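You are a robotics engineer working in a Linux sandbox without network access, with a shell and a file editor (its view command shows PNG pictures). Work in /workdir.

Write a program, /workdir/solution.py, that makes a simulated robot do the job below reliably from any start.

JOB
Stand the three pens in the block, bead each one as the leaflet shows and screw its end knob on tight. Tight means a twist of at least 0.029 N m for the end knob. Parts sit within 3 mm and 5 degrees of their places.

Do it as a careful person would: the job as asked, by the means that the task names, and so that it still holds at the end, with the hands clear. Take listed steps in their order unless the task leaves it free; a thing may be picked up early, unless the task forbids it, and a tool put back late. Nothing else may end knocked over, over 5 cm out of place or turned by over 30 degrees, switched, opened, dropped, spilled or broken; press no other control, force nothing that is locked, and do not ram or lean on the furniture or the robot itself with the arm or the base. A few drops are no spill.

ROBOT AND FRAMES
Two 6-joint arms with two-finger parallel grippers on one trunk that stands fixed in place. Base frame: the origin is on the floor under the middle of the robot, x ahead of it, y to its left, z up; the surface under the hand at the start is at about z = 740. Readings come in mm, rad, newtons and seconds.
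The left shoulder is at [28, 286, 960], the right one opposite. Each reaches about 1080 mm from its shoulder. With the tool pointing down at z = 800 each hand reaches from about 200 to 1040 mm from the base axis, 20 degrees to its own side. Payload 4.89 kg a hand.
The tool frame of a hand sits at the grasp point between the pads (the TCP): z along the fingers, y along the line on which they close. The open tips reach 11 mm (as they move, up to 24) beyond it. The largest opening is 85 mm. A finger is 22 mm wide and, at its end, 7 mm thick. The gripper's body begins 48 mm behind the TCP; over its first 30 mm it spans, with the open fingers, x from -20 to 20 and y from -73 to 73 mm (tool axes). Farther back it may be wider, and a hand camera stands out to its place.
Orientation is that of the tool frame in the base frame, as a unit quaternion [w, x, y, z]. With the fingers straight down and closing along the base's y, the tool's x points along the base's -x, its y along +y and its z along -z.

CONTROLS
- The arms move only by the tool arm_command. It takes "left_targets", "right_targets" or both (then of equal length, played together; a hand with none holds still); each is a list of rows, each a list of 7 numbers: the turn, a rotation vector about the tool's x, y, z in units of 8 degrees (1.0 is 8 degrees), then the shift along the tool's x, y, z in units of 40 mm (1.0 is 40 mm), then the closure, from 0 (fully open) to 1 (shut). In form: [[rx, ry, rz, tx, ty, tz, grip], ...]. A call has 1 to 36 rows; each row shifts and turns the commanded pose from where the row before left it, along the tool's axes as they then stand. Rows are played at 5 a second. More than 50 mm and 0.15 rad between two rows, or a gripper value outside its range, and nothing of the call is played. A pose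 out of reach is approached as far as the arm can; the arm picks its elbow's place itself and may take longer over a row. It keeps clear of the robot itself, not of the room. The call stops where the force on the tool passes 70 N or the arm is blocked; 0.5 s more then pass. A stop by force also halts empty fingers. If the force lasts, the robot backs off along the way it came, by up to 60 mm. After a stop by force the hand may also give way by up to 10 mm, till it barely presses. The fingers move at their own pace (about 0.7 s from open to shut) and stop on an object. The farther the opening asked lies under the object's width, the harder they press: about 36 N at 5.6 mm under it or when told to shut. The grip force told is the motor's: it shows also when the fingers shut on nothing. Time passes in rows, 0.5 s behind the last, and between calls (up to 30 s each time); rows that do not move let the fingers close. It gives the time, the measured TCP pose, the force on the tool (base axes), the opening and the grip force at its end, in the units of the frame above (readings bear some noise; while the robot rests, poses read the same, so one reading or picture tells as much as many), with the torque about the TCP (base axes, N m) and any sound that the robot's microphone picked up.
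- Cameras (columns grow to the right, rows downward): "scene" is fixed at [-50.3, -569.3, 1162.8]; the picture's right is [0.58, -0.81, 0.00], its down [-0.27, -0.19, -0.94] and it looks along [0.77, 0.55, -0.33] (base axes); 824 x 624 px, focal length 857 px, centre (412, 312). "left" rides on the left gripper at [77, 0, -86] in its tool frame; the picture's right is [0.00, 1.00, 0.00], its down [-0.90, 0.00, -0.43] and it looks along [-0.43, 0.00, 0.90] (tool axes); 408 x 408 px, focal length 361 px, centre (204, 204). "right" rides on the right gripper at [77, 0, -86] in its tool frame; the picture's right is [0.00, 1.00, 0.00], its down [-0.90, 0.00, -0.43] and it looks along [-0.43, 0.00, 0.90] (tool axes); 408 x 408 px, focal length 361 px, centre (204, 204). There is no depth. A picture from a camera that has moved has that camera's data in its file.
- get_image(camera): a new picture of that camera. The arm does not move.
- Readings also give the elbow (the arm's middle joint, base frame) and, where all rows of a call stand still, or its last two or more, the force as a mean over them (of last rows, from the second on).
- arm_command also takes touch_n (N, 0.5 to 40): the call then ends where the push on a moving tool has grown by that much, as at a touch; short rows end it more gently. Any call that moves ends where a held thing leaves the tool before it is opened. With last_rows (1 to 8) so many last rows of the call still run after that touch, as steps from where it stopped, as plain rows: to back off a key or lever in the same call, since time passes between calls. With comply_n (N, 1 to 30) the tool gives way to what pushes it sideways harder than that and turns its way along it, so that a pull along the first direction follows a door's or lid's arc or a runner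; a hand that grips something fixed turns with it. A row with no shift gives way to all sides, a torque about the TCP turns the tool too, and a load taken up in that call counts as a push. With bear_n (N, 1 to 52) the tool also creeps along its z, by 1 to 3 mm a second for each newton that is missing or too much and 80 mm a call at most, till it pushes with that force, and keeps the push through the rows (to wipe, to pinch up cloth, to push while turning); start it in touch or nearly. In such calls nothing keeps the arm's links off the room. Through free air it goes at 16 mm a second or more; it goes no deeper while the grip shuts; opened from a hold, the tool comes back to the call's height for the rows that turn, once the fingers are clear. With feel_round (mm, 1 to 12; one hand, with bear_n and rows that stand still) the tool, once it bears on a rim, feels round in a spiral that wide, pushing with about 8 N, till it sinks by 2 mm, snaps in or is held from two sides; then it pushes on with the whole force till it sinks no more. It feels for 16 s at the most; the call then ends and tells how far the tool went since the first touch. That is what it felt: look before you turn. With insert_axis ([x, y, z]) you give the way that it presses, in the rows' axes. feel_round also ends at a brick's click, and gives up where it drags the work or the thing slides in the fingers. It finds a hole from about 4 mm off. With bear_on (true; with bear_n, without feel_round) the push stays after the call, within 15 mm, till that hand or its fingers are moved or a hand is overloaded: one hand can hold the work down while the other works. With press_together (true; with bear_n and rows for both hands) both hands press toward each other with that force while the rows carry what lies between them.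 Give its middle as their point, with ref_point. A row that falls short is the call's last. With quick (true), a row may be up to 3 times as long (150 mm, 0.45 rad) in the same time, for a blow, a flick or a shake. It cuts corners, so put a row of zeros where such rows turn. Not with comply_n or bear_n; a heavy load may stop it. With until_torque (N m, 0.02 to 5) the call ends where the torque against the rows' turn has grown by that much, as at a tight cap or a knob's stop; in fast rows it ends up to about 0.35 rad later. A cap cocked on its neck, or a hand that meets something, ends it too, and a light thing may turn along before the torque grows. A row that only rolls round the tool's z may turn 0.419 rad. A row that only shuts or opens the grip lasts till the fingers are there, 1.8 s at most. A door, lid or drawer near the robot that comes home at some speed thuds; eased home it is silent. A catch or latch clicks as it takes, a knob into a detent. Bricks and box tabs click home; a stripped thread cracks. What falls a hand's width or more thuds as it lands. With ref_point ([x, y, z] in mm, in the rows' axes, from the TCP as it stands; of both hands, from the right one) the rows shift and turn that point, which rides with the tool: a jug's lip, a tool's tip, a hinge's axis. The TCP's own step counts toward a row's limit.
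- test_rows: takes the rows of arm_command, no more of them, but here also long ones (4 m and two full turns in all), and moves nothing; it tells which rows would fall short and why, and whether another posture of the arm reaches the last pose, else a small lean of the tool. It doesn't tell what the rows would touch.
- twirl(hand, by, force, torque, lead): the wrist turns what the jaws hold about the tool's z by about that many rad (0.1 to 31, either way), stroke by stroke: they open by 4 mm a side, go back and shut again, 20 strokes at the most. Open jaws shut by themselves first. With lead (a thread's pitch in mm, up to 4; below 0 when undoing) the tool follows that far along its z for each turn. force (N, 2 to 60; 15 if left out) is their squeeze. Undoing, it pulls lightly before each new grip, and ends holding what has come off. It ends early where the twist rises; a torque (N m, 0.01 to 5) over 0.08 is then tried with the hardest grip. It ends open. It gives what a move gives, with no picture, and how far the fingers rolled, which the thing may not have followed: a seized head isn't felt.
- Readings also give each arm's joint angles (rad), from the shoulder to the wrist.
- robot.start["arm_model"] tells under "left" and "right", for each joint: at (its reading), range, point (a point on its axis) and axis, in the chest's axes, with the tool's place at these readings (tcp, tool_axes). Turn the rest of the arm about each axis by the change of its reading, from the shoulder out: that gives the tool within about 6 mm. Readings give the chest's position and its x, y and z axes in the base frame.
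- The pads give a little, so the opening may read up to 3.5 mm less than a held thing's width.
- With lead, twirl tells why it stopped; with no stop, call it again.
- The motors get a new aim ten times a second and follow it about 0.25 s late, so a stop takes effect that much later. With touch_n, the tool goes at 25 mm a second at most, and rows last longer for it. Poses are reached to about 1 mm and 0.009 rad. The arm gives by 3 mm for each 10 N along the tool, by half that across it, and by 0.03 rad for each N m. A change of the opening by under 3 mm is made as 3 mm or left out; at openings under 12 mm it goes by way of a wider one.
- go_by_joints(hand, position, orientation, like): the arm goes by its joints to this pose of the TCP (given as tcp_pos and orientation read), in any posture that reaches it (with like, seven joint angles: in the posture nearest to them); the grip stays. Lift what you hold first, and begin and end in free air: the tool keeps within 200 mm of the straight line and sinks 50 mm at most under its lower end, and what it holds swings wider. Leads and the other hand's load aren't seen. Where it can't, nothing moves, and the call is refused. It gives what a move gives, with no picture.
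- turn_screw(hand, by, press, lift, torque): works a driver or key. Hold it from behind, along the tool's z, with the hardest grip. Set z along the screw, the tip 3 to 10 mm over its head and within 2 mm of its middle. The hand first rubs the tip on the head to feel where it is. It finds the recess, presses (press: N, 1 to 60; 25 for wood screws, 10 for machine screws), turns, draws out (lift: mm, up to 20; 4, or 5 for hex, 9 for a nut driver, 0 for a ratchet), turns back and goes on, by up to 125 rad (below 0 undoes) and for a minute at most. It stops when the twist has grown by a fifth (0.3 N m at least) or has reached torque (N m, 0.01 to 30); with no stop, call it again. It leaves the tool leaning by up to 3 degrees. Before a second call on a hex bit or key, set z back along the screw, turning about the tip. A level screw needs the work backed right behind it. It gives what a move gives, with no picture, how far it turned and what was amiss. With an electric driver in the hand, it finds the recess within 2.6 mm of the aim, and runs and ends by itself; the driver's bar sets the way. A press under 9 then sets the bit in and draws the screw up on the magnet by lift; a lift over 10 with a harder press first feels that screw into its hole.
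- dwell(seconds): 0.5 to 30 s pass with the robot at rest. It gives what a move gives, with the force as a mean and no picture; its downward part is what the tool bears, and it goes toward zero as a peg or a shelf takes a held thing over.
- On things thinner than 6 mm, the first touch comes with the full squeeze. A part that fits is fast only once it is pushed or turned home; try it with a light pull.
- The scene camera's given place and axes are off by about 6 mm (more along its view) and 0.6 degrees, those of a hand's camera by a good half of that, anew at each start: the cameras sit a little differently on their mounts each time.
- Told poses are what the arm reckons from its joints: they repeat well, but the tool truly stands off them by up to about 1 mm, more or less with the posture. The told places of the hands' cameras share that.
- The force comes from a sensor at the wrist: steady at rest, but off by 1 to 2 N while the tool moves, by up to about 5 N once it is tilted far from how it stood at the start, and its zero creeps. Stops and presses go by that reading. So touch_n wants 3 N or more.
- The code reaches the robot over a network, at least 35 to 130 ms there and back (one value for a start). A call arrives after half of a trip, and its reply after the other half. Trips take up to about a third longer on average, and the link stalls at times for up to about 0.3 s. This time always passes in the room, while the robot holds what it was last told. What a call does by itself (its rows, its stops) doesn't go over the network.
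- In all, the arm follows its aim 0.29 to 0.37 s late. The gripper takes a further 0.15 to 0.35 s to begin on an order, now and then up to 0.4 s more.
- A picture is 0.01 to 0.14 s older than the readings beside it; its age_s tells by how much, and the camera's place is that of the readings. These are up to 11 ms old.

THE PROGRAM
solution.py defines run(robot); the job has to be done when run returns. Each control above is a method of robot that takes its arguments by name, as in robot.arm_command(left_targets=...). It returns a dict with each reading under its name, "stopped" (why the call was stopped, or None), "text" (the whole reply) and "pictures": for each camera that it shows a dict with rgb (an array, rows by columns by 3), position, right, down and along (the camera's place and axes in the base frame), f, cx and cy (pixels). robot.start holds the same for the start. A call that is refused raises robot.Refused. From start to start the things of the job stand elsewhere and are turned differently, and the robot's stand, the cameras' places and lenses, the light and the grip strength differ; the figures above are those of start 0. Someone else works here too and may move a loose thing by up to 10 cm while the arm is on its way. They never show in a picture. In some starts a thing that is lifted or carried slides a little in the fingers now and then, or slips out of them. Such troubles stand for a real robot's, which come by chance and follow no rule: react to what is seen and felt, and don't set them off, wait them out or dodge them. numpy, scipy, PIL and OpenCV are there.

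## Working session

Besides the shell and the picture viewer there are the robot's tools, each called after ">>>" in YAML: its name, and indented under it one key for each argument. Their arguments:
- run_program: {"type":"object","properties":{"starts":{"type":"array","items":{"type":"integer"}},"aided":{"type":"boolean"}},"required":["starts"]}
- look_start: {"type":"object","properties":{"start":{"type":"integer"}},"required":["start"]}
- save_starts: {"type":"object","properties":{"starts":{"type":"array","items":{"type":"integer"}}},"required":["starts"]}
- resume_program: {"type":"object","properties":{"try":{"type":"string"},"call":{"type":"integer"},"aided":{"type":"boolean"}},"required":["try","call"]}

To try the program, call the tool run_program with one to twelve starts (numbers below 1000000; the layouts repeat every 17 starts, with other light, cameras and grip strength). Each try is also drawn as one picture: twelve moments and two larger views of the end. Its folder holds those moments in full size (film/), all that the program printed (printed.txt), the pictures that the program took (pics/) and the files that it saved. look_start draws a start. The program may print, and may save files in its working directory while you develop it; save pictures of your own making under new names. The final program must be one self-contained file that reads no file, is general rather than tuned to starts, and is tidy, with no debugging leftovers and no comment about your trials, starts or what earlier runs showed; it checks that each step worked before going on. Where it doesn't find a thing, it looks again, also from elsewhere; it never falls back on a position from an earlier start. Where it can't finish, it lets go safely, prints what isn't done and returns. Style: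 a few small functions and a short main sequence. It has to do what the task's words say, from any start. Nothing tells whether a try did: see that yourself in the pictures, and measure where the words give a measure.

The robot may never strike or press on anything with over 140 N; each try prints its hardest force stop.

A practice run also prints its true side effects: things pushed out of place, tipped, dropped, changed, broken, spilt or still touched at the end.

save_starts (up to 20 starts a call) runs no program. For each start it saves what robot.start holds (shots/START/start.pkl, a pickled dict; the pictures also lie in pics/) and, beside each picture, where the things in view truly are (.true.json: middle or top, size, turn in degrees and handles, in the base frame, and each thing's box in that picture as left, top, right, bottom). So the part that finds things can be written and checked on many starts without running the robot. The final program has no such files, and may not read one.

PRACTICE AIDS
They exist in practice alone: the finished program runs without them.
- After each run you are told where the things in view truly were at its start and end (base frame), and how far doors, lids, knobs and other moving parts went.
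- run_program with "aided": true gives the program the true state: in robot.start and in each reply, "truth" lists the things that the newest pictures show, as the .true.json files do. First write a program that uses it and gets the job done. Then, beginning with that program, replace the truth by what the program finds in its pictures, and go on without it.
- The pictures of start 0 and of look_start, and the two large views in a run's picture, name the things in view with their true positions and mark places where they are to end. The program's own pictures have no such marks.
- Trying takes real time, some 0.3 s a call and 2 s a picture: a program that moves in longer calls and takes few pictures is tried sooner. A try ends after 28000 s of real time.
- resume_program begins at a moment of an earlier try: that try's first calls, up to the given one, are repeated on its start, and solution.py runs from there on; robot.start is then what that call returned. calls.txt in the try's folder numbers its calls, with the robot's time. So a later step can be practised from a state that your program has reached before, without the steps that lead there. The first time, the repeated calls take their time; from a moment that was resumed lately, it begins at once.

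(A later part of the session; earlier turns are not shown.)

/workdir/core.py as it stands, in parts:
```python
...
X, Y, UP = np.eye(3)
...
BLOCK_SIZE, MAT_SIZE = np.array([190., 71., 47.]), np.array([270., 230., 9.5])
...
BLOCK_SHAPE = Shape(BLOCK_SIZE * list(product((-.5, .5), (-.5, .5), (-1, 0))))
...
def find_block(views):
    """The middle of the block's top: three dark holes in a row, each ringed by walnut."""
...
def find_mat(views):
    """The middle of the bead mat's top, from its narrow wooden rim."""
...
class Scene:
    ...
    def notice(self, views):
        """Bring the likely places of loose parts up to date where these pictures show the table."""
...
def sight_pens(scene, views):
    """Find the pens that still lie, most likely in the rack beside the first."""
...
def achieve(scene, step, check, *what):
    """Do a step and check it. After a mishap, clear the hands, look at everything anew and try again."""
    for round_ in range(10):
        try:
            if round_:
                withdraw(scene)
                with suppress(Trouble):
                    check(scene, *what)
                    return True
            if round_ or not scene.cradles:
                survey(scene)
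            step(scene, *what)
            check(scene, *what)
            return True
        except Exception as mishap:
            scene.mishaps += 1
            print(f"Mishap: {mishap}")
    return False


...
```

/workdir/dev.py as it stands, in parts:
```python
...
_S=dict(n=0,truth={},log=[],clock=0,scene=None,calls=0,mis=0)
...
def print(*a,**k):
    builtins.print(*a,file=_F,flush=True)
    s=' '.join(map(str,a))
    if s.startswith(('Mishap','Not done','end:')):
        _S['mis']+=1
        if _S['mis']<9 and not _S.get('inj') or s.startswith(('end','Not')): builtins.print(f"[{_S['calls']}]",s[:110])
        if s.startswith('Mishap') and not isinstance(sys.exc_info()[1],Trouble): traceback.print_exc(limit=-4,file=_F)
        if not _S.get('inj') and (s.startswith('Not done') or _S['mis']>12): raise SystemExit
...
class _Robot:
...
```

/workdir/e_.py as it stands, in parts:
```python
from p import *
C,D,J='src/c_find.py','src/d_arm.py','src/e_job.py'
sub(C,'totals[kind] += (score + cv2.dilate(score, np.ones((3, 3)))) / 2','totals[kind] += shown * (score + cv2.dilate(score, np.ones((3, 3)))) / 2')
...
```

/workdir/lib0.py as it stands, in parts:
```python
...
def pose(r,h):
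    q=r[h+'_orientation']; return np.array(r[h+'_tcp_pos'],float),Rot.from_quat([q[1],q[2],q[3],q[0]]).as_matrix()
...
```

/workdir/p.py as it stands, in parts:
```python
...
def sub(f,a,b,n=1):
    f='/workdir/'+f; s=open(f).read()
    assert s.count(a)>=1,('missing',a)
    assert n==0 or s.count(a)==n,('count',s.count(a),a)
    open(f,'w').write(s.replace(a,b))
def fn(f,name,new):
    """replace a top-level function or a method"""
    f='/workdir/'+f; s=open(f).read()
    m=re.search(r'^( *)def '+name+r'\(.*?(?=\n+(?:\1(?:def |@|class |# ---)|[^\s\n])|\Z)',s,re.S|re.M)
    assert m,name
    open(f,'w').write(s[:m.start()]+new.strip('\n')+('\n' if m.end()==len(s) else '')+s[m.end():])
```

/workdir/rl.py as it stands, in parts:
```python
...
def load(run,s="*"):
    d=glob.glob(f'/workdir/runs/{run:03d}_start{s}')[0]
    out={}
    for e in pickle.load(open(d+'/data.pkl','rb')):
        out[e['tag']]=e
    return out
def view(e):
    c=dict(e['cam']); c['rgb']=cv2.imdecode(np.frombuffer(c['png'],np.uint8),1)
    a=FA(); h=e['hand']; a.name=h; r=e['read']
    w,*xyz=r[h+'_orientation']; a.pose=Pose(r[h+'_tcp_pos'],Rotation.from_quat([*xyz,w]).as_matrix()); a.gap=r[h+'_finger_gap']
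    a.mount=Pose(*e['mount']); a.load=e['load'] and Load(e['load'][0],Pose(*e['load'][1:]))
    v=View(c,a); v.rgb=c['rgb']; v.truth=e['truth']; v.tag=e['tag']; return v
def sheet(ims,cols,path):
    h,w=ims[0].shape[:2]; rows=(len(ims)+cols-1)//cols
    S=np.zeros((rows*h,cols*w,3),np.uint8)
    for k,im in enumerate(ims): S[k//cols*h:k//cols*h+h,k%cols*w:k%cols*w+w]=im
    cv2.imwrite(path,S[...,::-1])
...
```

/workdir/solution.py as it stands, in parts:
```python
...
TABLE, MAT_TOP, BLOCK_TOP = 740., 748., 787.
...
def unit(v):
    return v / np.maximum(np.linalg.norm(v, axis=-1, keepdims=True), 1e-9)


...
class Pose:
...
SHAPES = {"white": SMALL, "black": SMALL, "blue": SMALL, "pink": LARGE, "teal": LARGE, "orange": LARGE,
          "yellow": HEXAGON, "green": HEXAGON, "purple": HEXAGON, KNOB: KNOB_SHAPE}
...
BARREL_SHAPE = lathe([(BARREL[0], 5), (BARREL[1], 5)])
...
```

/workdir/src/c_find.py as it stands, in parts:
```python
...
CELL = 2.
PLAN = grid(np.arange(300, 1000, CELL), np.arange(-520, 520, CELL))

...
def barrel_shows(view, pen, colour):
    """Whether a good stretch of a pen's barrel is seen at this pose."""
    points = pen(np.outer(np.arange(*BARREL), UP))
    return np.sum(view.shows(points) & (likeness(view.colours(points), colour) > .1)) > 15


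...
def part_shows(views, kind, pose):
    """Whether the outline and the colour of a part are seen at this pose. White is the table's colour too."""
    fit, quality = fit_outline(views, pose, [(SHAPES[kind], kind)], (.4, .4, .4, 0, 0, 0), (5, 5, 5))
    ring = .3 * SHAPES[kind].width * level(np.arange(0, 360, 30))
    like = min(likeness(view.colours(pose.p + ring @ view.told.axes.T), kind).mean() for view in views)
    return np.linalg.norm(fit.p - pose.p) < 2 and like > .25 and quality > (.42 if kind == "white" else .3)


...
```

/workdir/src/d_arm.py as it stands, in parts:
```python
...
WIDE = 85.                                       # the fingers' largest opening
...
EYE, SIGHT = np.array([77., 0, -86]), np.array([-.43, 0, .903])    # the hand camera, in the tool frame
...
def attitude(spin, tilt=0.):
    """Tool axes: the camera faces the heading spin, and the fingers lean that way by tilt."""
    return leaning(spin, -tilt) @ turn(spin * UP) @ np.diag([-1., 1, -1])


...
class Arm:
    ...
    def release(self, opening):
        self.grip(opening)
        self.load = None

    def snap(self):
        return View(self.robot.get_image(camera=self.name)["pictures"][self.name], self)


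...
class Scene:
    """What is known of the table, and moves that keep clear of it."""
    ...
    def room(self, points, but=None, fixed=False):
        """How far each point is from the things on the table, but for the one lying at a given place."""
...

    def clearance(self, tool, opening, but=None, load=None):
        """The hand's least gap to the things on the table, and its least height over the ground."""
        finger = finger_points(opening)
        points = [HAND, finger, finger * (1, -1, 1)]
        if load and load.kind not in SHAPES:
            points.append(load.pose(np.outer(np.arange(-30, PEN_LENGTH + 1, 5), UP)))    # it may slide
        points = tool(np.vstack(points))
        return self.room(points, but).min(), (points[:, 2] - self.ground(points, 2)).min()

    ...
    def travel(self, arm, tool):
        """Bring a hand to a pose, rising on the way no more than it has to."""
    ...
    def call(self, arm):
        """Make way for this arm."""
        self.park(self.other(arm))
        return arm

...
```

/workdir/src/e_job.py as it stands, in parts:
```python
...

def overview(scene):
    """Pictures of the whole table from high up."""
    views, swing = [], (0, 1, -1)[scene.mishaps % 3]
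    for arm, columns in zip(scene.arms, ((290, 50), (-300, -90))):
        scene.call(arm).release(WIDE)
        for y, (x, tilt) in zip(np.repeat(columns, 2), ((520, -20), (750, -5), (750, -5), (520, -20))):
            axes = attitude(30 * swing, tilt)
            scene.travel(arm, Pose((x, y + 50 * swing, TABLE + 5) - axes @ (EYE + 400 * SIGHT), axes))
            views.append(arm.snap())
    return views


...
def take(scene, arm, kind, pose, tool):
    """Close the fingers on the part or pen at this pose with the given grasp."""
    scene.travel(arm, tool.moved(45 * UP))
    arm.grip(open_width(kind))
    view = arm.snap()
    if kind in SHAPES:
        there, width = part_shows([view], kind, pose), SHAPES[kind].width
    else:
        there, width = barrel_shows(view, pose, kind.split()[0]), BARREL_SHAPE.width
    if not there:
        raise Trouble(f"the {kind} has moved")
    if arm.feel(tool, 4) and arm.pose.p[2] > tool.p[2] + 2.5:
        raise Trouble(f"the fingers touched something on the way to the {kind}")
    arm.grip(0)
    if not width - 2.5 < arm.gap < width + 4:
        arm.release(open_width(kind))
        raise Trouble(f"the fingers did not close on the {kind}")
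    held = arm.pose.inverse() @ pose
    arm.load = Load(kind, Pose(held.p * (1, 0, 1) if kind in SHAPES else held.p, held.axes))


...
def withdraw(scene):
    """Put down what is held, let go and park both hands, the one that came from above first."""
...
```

View /workdir/v/a.png

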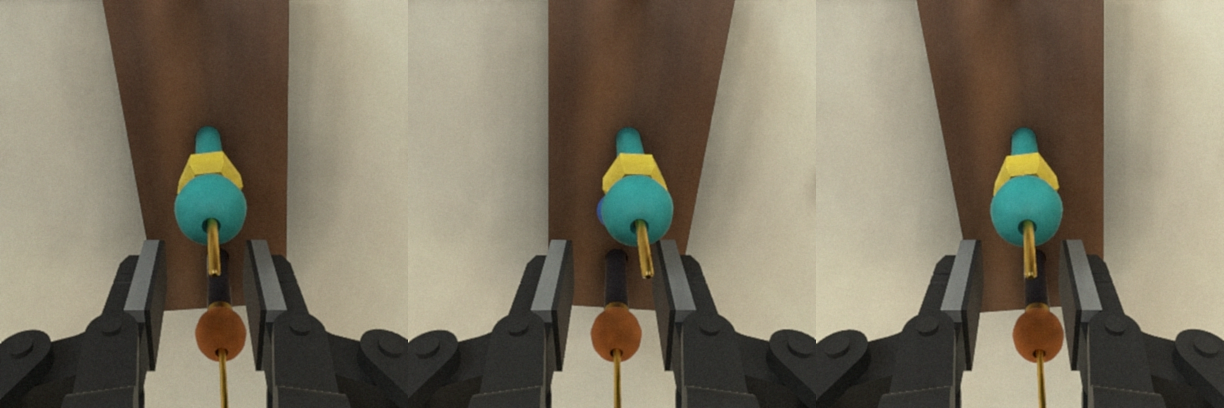

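```bash
cd /workdir && ls shots/ | head -30; cat start0/pics/000_scene.json | head -40; cat > t21.py <<'E'
from rl import *
import pickle
ims=[]
for s in (0,5,9,16):
    st=pickle.load(open(f'shots/{s}/start.pkl','rb'))
    ims.append(st['pictures']['scene']['rgb'])
sheet(ims,2,'v/a.png')
E
python t21.py
```

```text
0
1
10
11
12
13
14
15
16
2
3
4
5
6
7
8
9
{"position": [-50.3, -569.3, 1162.8], "right": [0.582, -0.8132, 0.0], "down": [-0.2674, -0.1913, -0.9444], "along": [0.768, 0.5496, -0.3288], "f": 857.2, "cx": 412.0, "cy": 312.0, "age_s": 0.023}
```

View /workdir/v/a.png

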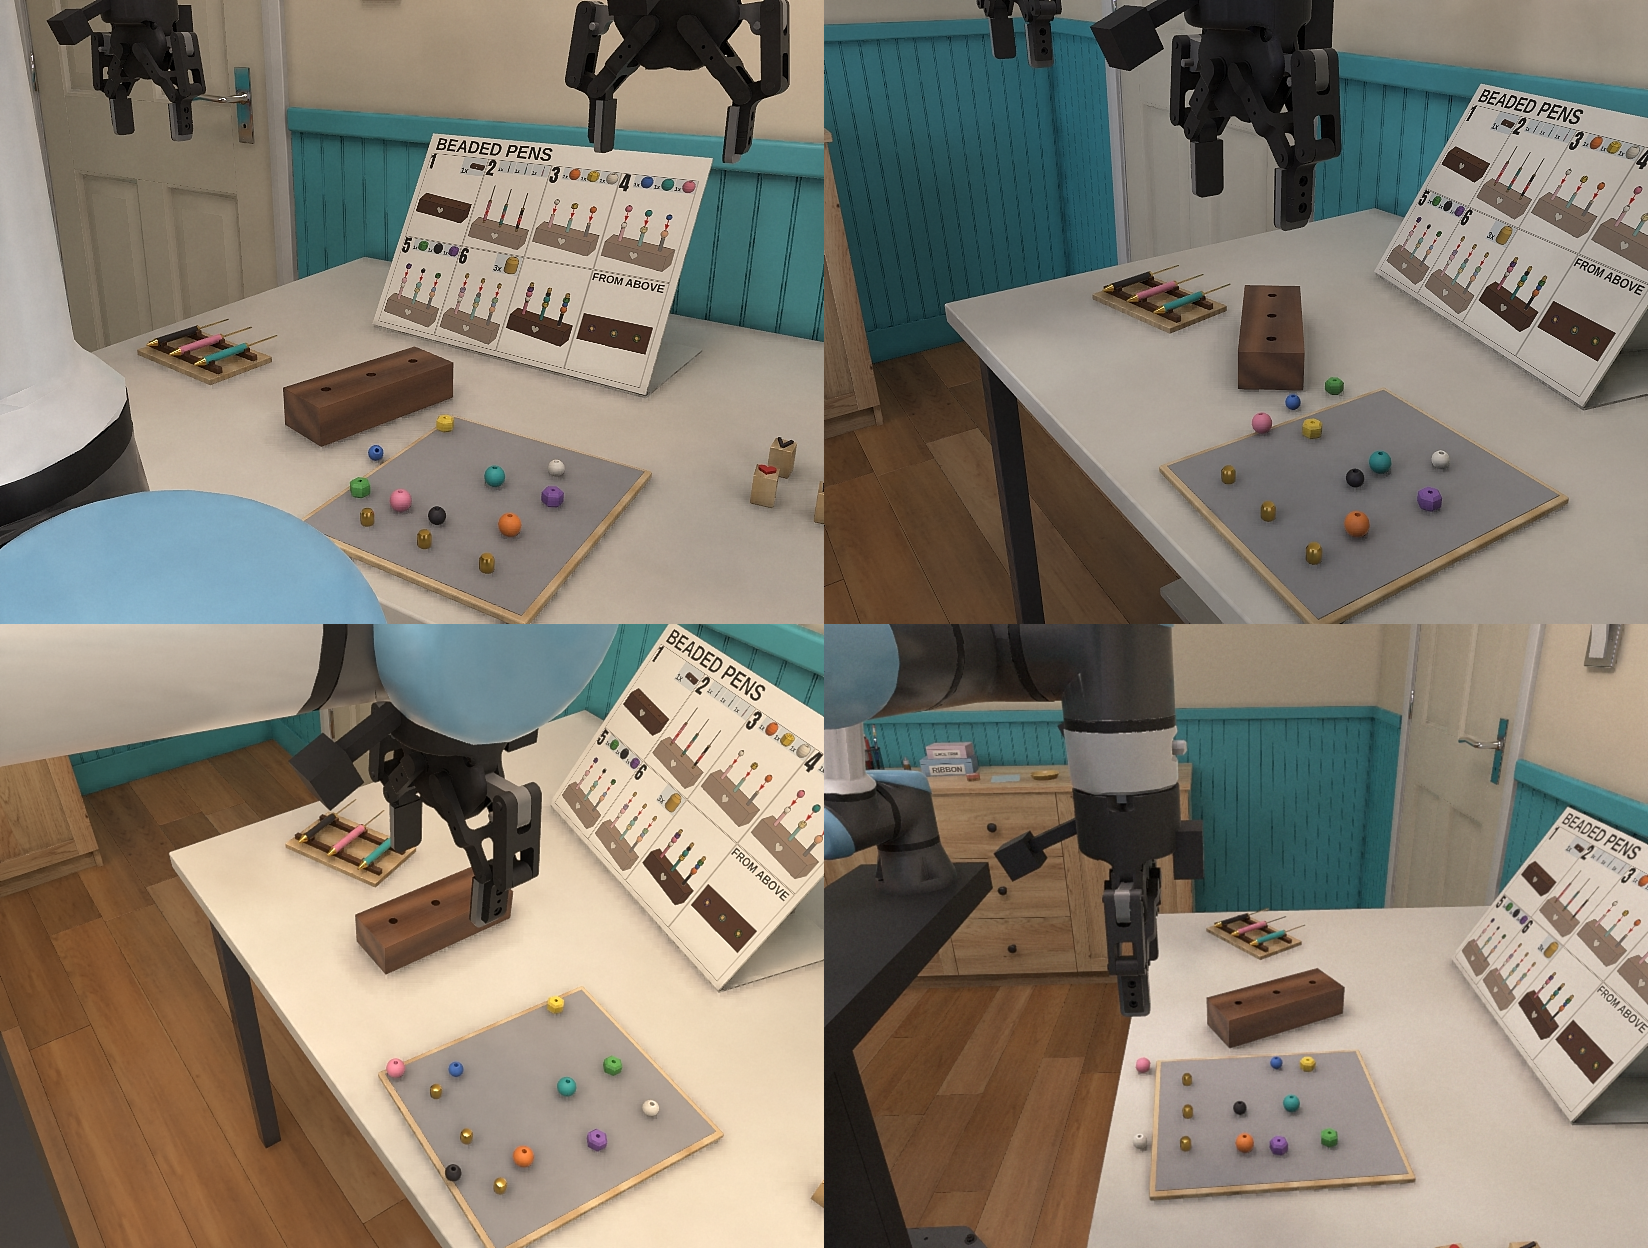

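```bash
cd /workdir && cat p.py mk.py && mkdir -p src_028 && cp src/*.py src_028/ && cat > e1.py <<'E'
from p import *
sub('src/c_find.py','np.arange(-520, 520, CELL))','np.arange(-760, 520, CELL))')
fn('src/e_job.py','overview','''def overview(scene):
    """Pictures of the table from high up; now and then also of its right end, to which a bead may have rolled."""
    views, swing = [], (0, 1, -1)[scene.mishaps % 3]
    for arm, columns in zip(scene.arms, ((290, 50), (-530, -300, -90) if swing < 0 else (-300, -90))):
        scene.call(arm).release(WIDE)
        for y, (x, tilt) in zip(np.repeat(columns, 2), 2 * ((520, -20), (750, -5), (750, -5), (520, -20))):
            axes = attitude(30 * swing, tilt)
            scene.travel(arm, Pose((x, y + 50 * swing, TABLE + 5) - axes @ (EYE + 400 * SIGHT), axes))
            views.append(arm.snap())
    return views
''')
sub('src/e_job.py','''    if kind in SHAPES:
        there, width = part_shows([view], kind, pose), SHAPES[kind].width
    else:
        there, width = barrel_shows(view, pose, kind.split()[0]), BARREL_SHAPE.width
    if not there:
''','''    if kind in SHAPES:
        shape, there = SHAPES[kind], part_shows([view], kind, pose) or scene.hidden(view, pose.p)
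    else:
        shape, there = BARREL_SHAPE, barrel_shows(view, pose, kind.split()[0])
    if not there:
''')
sub('src/e_job.py','if not width - 2.5 < arm.gap < width + 4:','if not min(shape.width, shape.height) - 2.5 < arm.gap < shape.width + 4:')
sub('src/d_arm.py','''    def clearance(self''','''    def hidden(self, view, place):
        """Whether something stands in the line of sight to a place."""
        return self.room(np.linspace(place + 35 * unit(view.eye - place), view.eye), fixed=True).min() < 3

    def clearance(self''')
E
python e1.py && diff -r src src_028 | head -80
cat > exp3.py <<'E'
def run(robot):
    scene=Scene(_Robot(robot)); scene.mishaps=2
    views=overview(scene)
    pickle.dump(_S['log'],open('data.pkl','wb'))
    print('end: ok',len(views))
    withdraw(scene)
E
python mk.py dev.py && cat exp3.py >> solution.py && python -c "import solution" 2>&1 | tail -3; rm -f log.txt
```

```text
import re,sys
def sub(f,a,b,n=1):
    f='/workdir/'+f; s=open(f).read()
    assert s.count(a)>=1,('missing',a)
    assert n==0 or s.count(a)==n,('count',s.count(a),a)
    open(f,'w').write(s.replace(a,b))
def fn(f,name,new):
    """replace a top-level function or a method"""
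    f='/workdir/'+f; s=open(f).read()
    m=re.search(r'^( *)def '+name+r'\(.*?(?=\n+(?:\1(?:def |@|class |# ---)|[^\s\n])|\Z)',s,re.S|re.M)
    assert m,name
    open(f,'w').write(s[:m.start()]+new.strip('\n')+('\n' if m.end()==len(s) else '')+s[m.end():])
import glob,sys
s=''.join(open(f).read() for f in sorted(glob.glob('/workdir/src/[a-y]_*.py')))
open('/workdir/core.py','w').write(s)
if len(sys.argv)>1:
    open('/workdir/solution.py','w').write(s+''.join('\n\n'+open(f).read() for f in sys.argv[1:] if f!='final'))
diff -r src/c_find.py src_028/c_find.py
11c11
< PLAN = grid(np.arange(300, 1000, CELL), np.arange(-760, 520, CELL))
---
> PLAN = grid(np.arange(300, 1000, CELL), np.arange(-520, 520, CELL))
diff -r src/d_arm.py src_028/d_arm.py
213,216d212
<     def hidden(self, view, place):
<         """Whether something stands in the line of sight to a place."""
<         return self.room(np.linspace(place + 35 * unit(view.eye - place), view.eye), fixed=True).min() < 3
< 
diff -r src/e_job.py src_028/e_job.py
6c6
<     """Pictures of the table from high up; now and then also of its right end, to which a bead may have rolled."""
---
>     """Pictures of the whole table from high up."""
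8c8
<     for arm, columns in zip(scene.arms, ((290, 50), (-530, -300, -90) if swing < 0 else (-300, -90))):
---
>     for arm, columns in zip(scene.arms, ((290, 50), (-300, -90))):
10c10
<         for y, (x, tilt) in zip(np.repeat(columns, 2), 2 * ((520, -20), (750, -5), (750, -5), (520, -20))):
---
>         for y, (x, tilt) in zip(np.repeat(columns, 2), ((520, -20), (750, -5), (750, -5), (520, -20))):
76c76
<         shape, there = SHAPES[kind], part_shows([view], kind, pose) or scene.hidden(view, pose.p)
---
>         there, width = part_shows([view], kind, pose), SHAPES[kind].width
78c78
<         shape, there = BARREL_SHAPE, barrel_shows(view, pose, kind.split()[0])
---
>         there, width = barrel_shows(view, pose, kind.split()[0]), BARREL_SHAPE.width
84c84
<     if not min(shape.width, shape.height) - 2.5 < arm.gap < shape.width + 4:
---
>     if not width - 2.5 < arm.gap < width + 4:
```

>>> run_program:
  starts: [0,5,9,16]
  aided: true

```text
start 0: the program ran to its end; ended at 43 s after 27 calls; force stops 0; side effects: none; picture: runs/029_start0/film.png
truly, at the start (base frame, mm): pen block middle [653.0, -18.0, 763.0], turned 166.0 degrees; beadable pen middle [674.0, 267.0, 761.0], turned -95.0 degrees; small bead middle [631.0, -261.0, 755.0], turned -70.0 degrees; large bead middle [495.0, -174.0, 757.0], turned 115.0 degrees; hexagon bead middle [581.0, -282.0, 755.0], turned 91.0 degrees; beadable pen middle [669.0, 214.0, 761.0], turned -95.0 degrees; hexagon bead middle [651.0, -120.0, 755.0], turned -128.0 degrees; large bead middle [581.0, -222.0, 757.0], turned 91.0 degrees; small bead middle [495.0, -213.0, 755.0], turned -108.0 degrees; beadable pen middle [679.0, 319.0, 761.0], turned -95.0 degrees; large bead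 middle [516.0, -273.0, 757.0], turned 33.0 degrees; small bead middle [567.0, -90.0, 748.0], turned 106.0 degrees; hexagon bead middle [494.0, -128.0, 755.0], turned -160.0 degrees; end knob middle [460.0, -163.0, 755.0], turned 91.0 degrees; end knob middle [461.0, -223.0, 755.0], turned 91.0 degrees; end knob middle [461.0, -283.0, 755.0], turned 91.0 degrees
truly, at the end (base frame, mm): pen block middle [653.0, -18.0, 763.0], turned 166.0 degrees; small bead middle [631.0, -261.0, 755.0], turned -70.0 degrees; large bead middle [495.0, -174.0, 757.0], turned 115.0 degrees; hexagon bead middle [581.0, -282.0, 755.0], turned 91.0 degrees; hexagon bead middle [651.0, -120.0, 755.0], turned -128.0 degrees; large bead middle [581.0, -222.0, 757.0], turned 91.0 degrees; small bead middle [495.0, -213.0, 755.0], turned -108.0 degrees; large bead middle [516.0, -273.0, 757.0], turned 33.0 degrees; small bead middle [567.0, -90.0, 748.0], turned 106.0 degrees; hexagon bead middle [494.0, -128.0, 755.0], turned -160.0 degrees; end knob middle [460.0, -163.0, 755.0], turned 91.0 degrees; end knob middle [461.0, -223.0, 755.0], turned 91.0 degrees; end knob middle [461.0, -283.0, 755.0], turned 91.0 degrees
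[24] end: ok 10

start 5: the program ran to its end; ended at 43 s after 27 calls; force stops 0; side effects: none; picture: runs/029_start5/film.png
truly, at the start (base frame, mm): pen block middle [760.0, 93.0, 763.0], turned -128.0 degrees; beadable pen middle [739.0, 296.0, 761.0], turned -80.0 degrees; small bead middle [734.0, -190.0, 755.0], turned -145.0 degrees; large bead middle [639.0, -51.0, 757.0], turned -88.0 degrees; hexagon bead middle [682.0, -224.0, 755.0], turned 88.0 degrees; beadable pen middle [749.0, 243.0, 761.0], turned -80.0 degrees; hexagon bead middle [674.0, -84.0, 755.0], turned -170.0 degrees; large bead middle [685.0, -164.0, 757.0], turned 88.0 degrees; small bead middle [653.0, -166.0, 755.0], turned -171.0 degrees; beadable pen middle [730.0, 347.0, 761.0], turned -80.0 degrees; large bead middle [609.0, -215.0, 757.0], turned -67.0 degrees; small bead middle [700.0, -23.0, 747.0], turned 177.0 degrees; hexagon bead middle [757.0, -22.0, 747.0], turned 173.0 degrees; end knob middle [567.0, -99.0, 755.0], turned 88.0 degrees; end knob middle [565.0, -159.0, 755.0], turned 88.0 degrees; end knob middle [562.0, -219.0, 755.0], turned 88.0 degrees
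truly, at the end (base frame, mm): pen block middle [760.0, 93.0, 763.0], turned -128.0 degrees; small bead middle [734.0, -190.0, 755.0], turned -145.0 degrees; large bead middle [639.0, -51.0, 757.0], turned -88.0 degrees; hexagon bead middle [682.0, -224.0, 755.0], turned 88.0 degrees; beadable pen middle [749.0, 243.0, 761.0], turned -80.0 degrees; hexagon bead middle [674.0, -84.0, 755.0], turned -170.0 degrees; large bead middle [685.0, -164.0, 757.0], turned 88.0 degrees; small bead middle [653.0, -166.0, 755.0], turned -171.0 degrees; large bead middle [609.0, -215.0, 757.0], turned -67.0 degrees; small bead middle [700.0, -23.0, 747.0], turned 177.0 degrees; hexagon bead middle [757.0, -22.0, 747.0], turned 173.0 degrees; end knob middle [567.0, -99.0, 755.0], turned 88.0 degrees; end knob middle [565.0, -159.0, 755.0], turned 88.0 degrees; end knob middle [562.0, -219.0, 755.0], turned 88.0 degrees
[24] end: ok 10

start 9: the program ran to its end; ended at 43 s after 27 calls; force stops 0; side effects: none; picture: runs/029_start9/film.png
truly, at the start (base frame, mm): pen block middle [664.0, -29.0, 763.0], turned 180.0 degrees; beadable pen middle [676.0, 184.0, 761.0], turned -68.0 degrees; small bead middle [686.0, -378.0, 755.0], turned 85.0 degrees; large bead middle [498.0, -197.0, 757.0], turned -171.0 degrees; hexagon bead middle [615.0, -376.0, 755.0], turned 144.0 degrees; beadable pen middle [696.0, 135.0, 761.0], turned -68.0 degrees; hexagon bead middle [699.0, -220.0, 755.0], turned -106.0 degrees; large bead middle [632.0, -313.0, 757.0], turned 85.0 degrees; small bead middle [478.0, -328.0, 755.0], turned -60.0 degrees; beadable pen middle [656.0, 232.0, 761.0], turned -68.0 degrees; large bead middle [543.0, -351.0, 757.0],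 turned -149.0 degrees; small bead middle [551.0, -231.0, 755.0], turned -24.0 degrees; hexagon bead middle [692.0, -318.0, 755.0], turned 85.0 degrees; end knob middle [518.0, -243.0, 755.0], turned 85.0 degrees; end knob middle [513.0, -302.0, 755.0], turned 85.0 degrees; end knob middle [507.0, -362.0, 755.0], turned 85.0 degrees
truly, at the end (base frame, mm): pen block middle [664.0, -29.0, 763.0], turned 180.0 degrees; beadable pen middle [676.0, 184.0, 761.0], turned -68.0 degrees; small bead middle [686.0, -378.0, 755.0], turned 85.0 degrees; large bead middle [498.0, -197.0, 757.0], turned -171.0 degrees; hexagon bead middle [615.0, -376.0, 755.0], turned 144.0 degrees; beadable pen middle [696.0, 135.0, 761.0], turned -68.0 degrees; small bead middle [478.0, -328.0, 755.0], turned -60.0 degrees; end knob middle [513.0, -302.0, 755.0], turned 85.0 degrees; end knob middle [507.0, -362.0, 755.0], turned 85.0 degrees
[24] end: ok 10

start 16: the program ran to its end; ended at 42 s after 27 calls; force stops 0; side effects: none; picture: runs/029_start16/film.png
truly, at the start (base frame, mm): pen block middle [753.0, -57.0, 763.0], turned -155.0 degrees; beadable pen middle [751.0, 243.0, 761.0], turned -54.0 degrees; small bead middle [578.0, -308.0, 747.0], turned -142.0 degrees; large bead middle [570.0, -171.0, 749.0], turned 76.0 degrees; hexagon bead middle [728.0, -331.0, 755.0], turned -165.0 degrees; beadable pen middle [783.0, 200.0, 761.0], turned -54.0 degrees; hexagon bead middle [780.0, -188.0, 755.0], turned -98.0 degrees; large bead middle [750.0, -266.0, 757.0], turned 92.0 degrees; small bead middle [690.0, -268.0, 755.0], turned 92.0 degrees; beadable pen middle [721.0, 285.0, 761.0], turned -54.0 degrees; large bead middle [692.0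, -328.0, 757.0], turned 92.0 degrees; small bead middle [741.0, -183.0, 755.0], turned 16.0 degrees; hexagon bead middle [784.0, -322.0, 755.0], turned 53.0 degrees; end knob middle [627.0, -210.0, 755.0], turned 92.0 degrees; end knob middle [630.0, -270.0, 755.0], turned 92.0 degrees; end knob middle [629.0, -322.0, 755.0], turned 180.0 degrees
truly, at the end (base frame, mm): pen block middle [753.0, -57.0, 763.0], turned -155.0 degrees; beadable pen middle [751.0, 243.0, 761.0], turned -54.0 degrees; small bead middle [578.0, -308.0, 747.0], turned -142.0 degrees; large bead middle [570.0, -171.0, 749.0], turned 76.0 degrees; hexagon bead middle [728.0, -331.0, 755.0], turned -165.0 degrees; beadable pen middle [783.0, 200.0, 761.0], turned -54.0 degrees; hexagon bead middle [780.0, -188.0, 755.0], turned -98.0 degrees; large bead middle [750.0, -266.0, 757.0], turned 92.0 degrees; small bead middle [690.0, -268.0, 755.0], turned 92.0 degrees; beadable pen middle [721.0, 285.0, 761.0], turned -54.0 degrees; large bead middle [692.0, -328.0, 757.0], turned 92.0 degrees; small bead middle [741.0, -183.0, 755.0], turned 16.0 degrees; hexagon bead middle [784.0, -322.0, 755.0], turned 53.0 degrees; end knob middle [627.0, -210.0, 755.0], turned 92.0 degrees; end knob middle [630.0, -270.0, 755.0], turned 92.0 degrees; end knob middle [629.0, -322.0, 755.0], turned 180.0 degrees
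[24] end: ok 10
```

```bash
cd /workdir && cat > t21.py <<'E'
from rl import *
ims=[]
for s in (0,5,9,16):
    L=load(29,s)
    ims+=[view(L[k]).rgb for k in (5,6,7,8)]
sheet(ims,4,'v/a.png')
E
python t21.py
```

```text
(no output)
```

View /workdir/v/a.png

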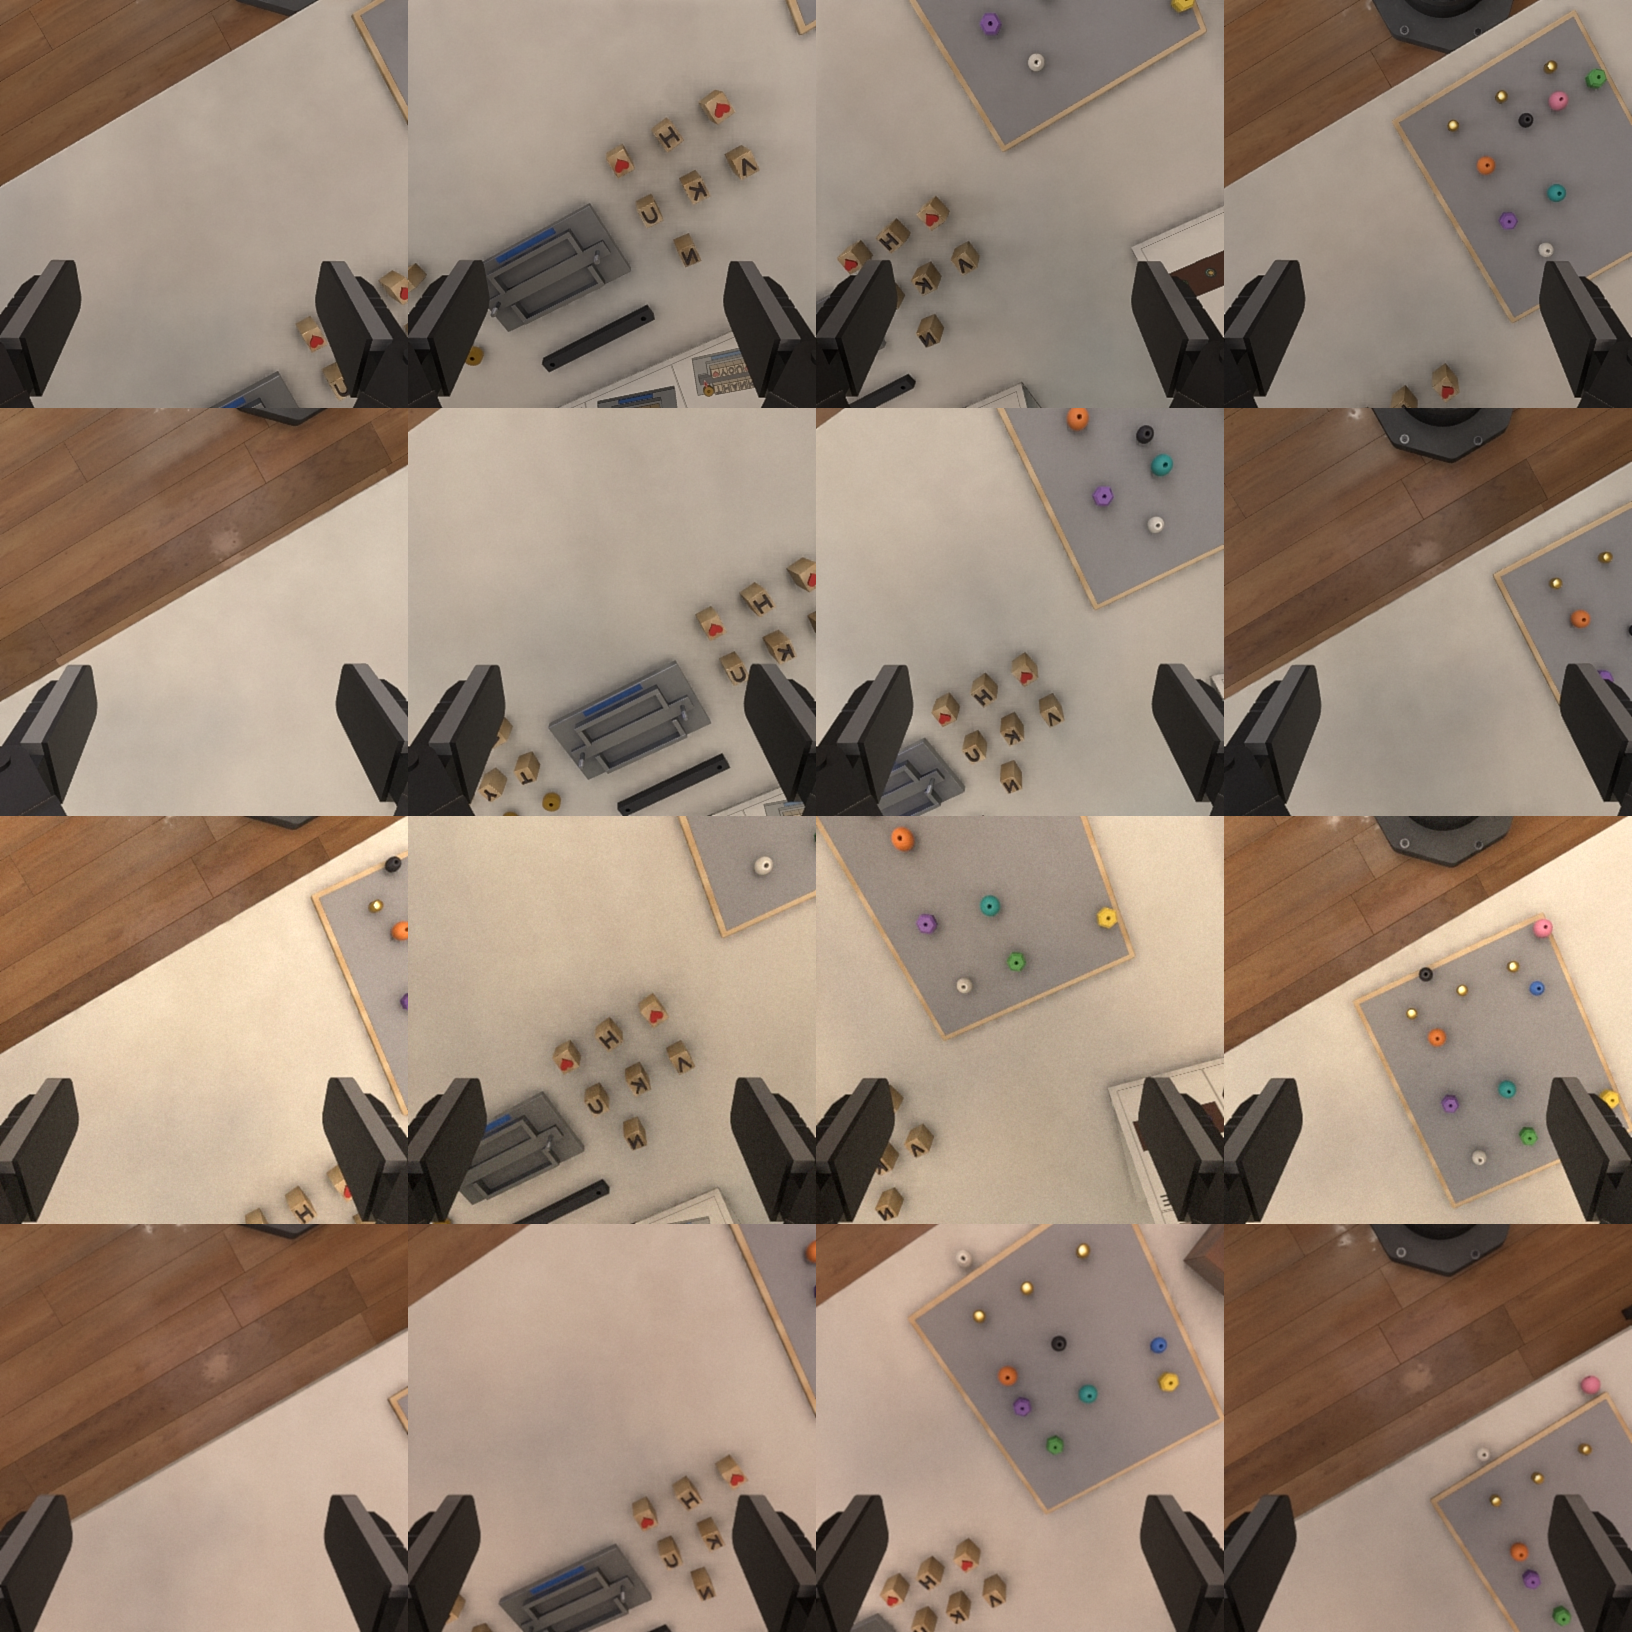

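```bash
cd /workdir && cat t7.py | head -30; python mk.py; cat > t22.py <<'E'
from rl import *
import core,pickle
class R: pass
for s in (0,5,9,16):
    L=load(29,s); V=[view(L[k]) for k in L]
    r=R(); r.start=pickle.load(open(f'shots/{s}/start.pkl','rb'))
    sc=Scene(r); sc.block=find_block(V); sc.mat=find_mat(V)
    mat_corners = sc.mat(BLOCK_SHAPE.points / BLOCK_SIZE * MAT_SIZE)
    sc.back = np.vstack([sc.block(BLOCK_SHAPE.points), mat_corners])[:, 0].max() + 25
    sight_pens(sc,V); sc.notice(V)
    print(s,sc.block.p,sc.mat.p,round(sc.back),{c:np.round(p(67*UP)).tolist() for c,p in sc.lying.items()})
    for k,f in sc.loose.items(): print('   ',k,[(round(float(a),3),int(b[0]),int(b[1])) for a,b in f])
E
python t22.py
```

```text
from core import *
import pickle,re,glob,time,sys
class R: start={f'{h}_{k}':v for h in('left','right') for k,v in dict(orientation=[0,0,1,0],tcp_pos=[500,0,1000],finger_gap=85,ft_torque=[0,0,0]).items()}
B=pickle.load(open('layouts.pkl','rb'))
def mk(s):
    sc=Scene(R); b=B[s]; sc.block=Pose(*b[:2]); sc.mat=Pose(*b[2:4]); sc.back=b[4]; sc.cradles=dict(zip(LEAFLET,[Pose(*q) for q in b[5]])); sc.filled=set(LEAFLET); return sc
if __name__=='__main__':
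  for s in range(17):
    sc=mk(s)
    for colour in LEAFLET:
        out=[]
        for worker in sc.arms:
            helper, top = sc.other(worker), sc.seat(colour) + (PEN_LENGTH + 20) * UP
            poses = [Pose(top, attitude(worker.outward(top) + spin)) for spin in range(-140, 141, 40)]
            if not all(sc.can_visit(worker, pose) for pose in poses): continue
            for side in (90,-90):
                axes = attitude(bearing(sc.block.x) + side, 56)
                tool = Pose(sc.seat(colour, helper) + 59 * UP - 17 * axes[:, 2], axes)
                if sc.can_visit(helper, tool) and sc.can_visit(helper, tool.moved(-70 * tool.z)):
                    hp=helper.posture(tool)
                    apart = min(arms_apart(hp, worker.posture(q)) for q in poses)
                    st,g=sc.passage(worker,poses[-1],hp)
                    out.append(f"{worker.name[0]}{bearing(tool.z):.0f}: {apart:.0f} {g:.0f} {np.round(st[1].p-st[3].p)[1:]}")
        print(s,colour,*out,sep=' | ')
0 [652. -20. 787.] [ 554. -224.  748.] 778 {'pink': [670.0, 266.0, 758.0], 'teal': [668.0, 212.0, 758.0], 'black': [676.0, 320.0, 758.0]}
    white [(0.186, 628, -264)]
    black [(0.305, 494, -214), (0.002, 900, -618)]
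    blue [(0.398, 566, -92), (0.006, 742, -662), (0.006, 744, -724)]
    pink [(0.231, 492, -176)]
    teal [(0.472, 578, -224)]
    orange [(0.51, 514, -276)]
    yellow [(0.34, 650, -122)]
    green [(0.227, 492, -130)]
    purple [(0.173, 580, -284)]
    brass [(0.14, 460, -284), (0.13, 458, -224), (0.126, 458, -166), (0.034, 654, -124)]
5 [758.  92. 787.] [ 660. -160.  748.] 869 {'pink': [740.0, 293.0, 758.0], 'teal': [748.0, 239.0, 758.0], 'black': [730.0, 346.0, 758.0]}
    white [(0.21, 736, -186)]
    black [(0.188, 654, -162)]
    blue [(0.265, 698, -24), (0.004, 852, -608), (0.004, 852, -638), (0.004, 852, -670)]
    pink [(0.165, 638, -52)]
    teal [(0.388, 686, -160)]
    orange [(0.385, 610, -212)]
    yellow [(0.308, 672, -86)]
    green [(0.132, 756, -22)]
    purple [(0.173, 684, -220)]
    brass [(0.16, 564, -214), (0.12, 566, -156), (0.102, 566, -100), (0.041, 676, -86)]
9 [662. -32. 787.] [ 604. -314.  748.] 782 {'pink': [673.0, 185.0, 758.0], 'teal': [695.0, 137.0, 758.0], 'black': [651.0, 230.0, 758.0]}
    white [(0.177, 684, -380)]
    black [(0.346, 476, -330)]
    blue [(0.392, 548, -234), (0.002, 796, -760)]
    pink [(0.185, 496, -198)]
    teal [(0.461, 630, -314)]
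    orange [(0.507, 542, -354)]
    yellow [(0.397, 696, -222)]
    green [(0.26, 690, -320)]
    purple [(0.158, 614, -378)]
    brass [(0.07, 516, -242), (0.07, 506, -364), (0.046, 512, -304), (0.041, 702, -224)]
16 [754. -60. 787.] [ 724. -270.  748.] 887 {'pink': [756.0, 240.0, 758.0], 'teal': [754.0, 179.0, 758.0], 'black': [724.0, 284.0, 758.0]}
    white [(0.04, 580, -312)]
    black [(0.417, 690, -270)]
    blue [(0.384, 742, -186), (0.002, 898, -716), (0.002, 902, -754)]
    pink [(0.16, 570, -174)]
    teal [(0.339, 752, -268)]
    orange [(0.472, 694, -330)]
    yellow [(0.401, 782, -190)]
    green [(0.171, 786, -326)]
    purple [(0.142, 730, -334)]
    brass [(0.155, 630, -326), (0.113, 630, -274), (0.111, 630, -212), (0.041, 786, -194)]
```

```bash
cd /workdir && python mk.py dev.py inj2.py && sed -i 's/for round_ in range(10)/for round_ in range(7)/' solution.py && grep -n "for round_ in range" solution.py
```

```text
1219:    for round_ in range(7):
1355:    for round_ in range(7):
```

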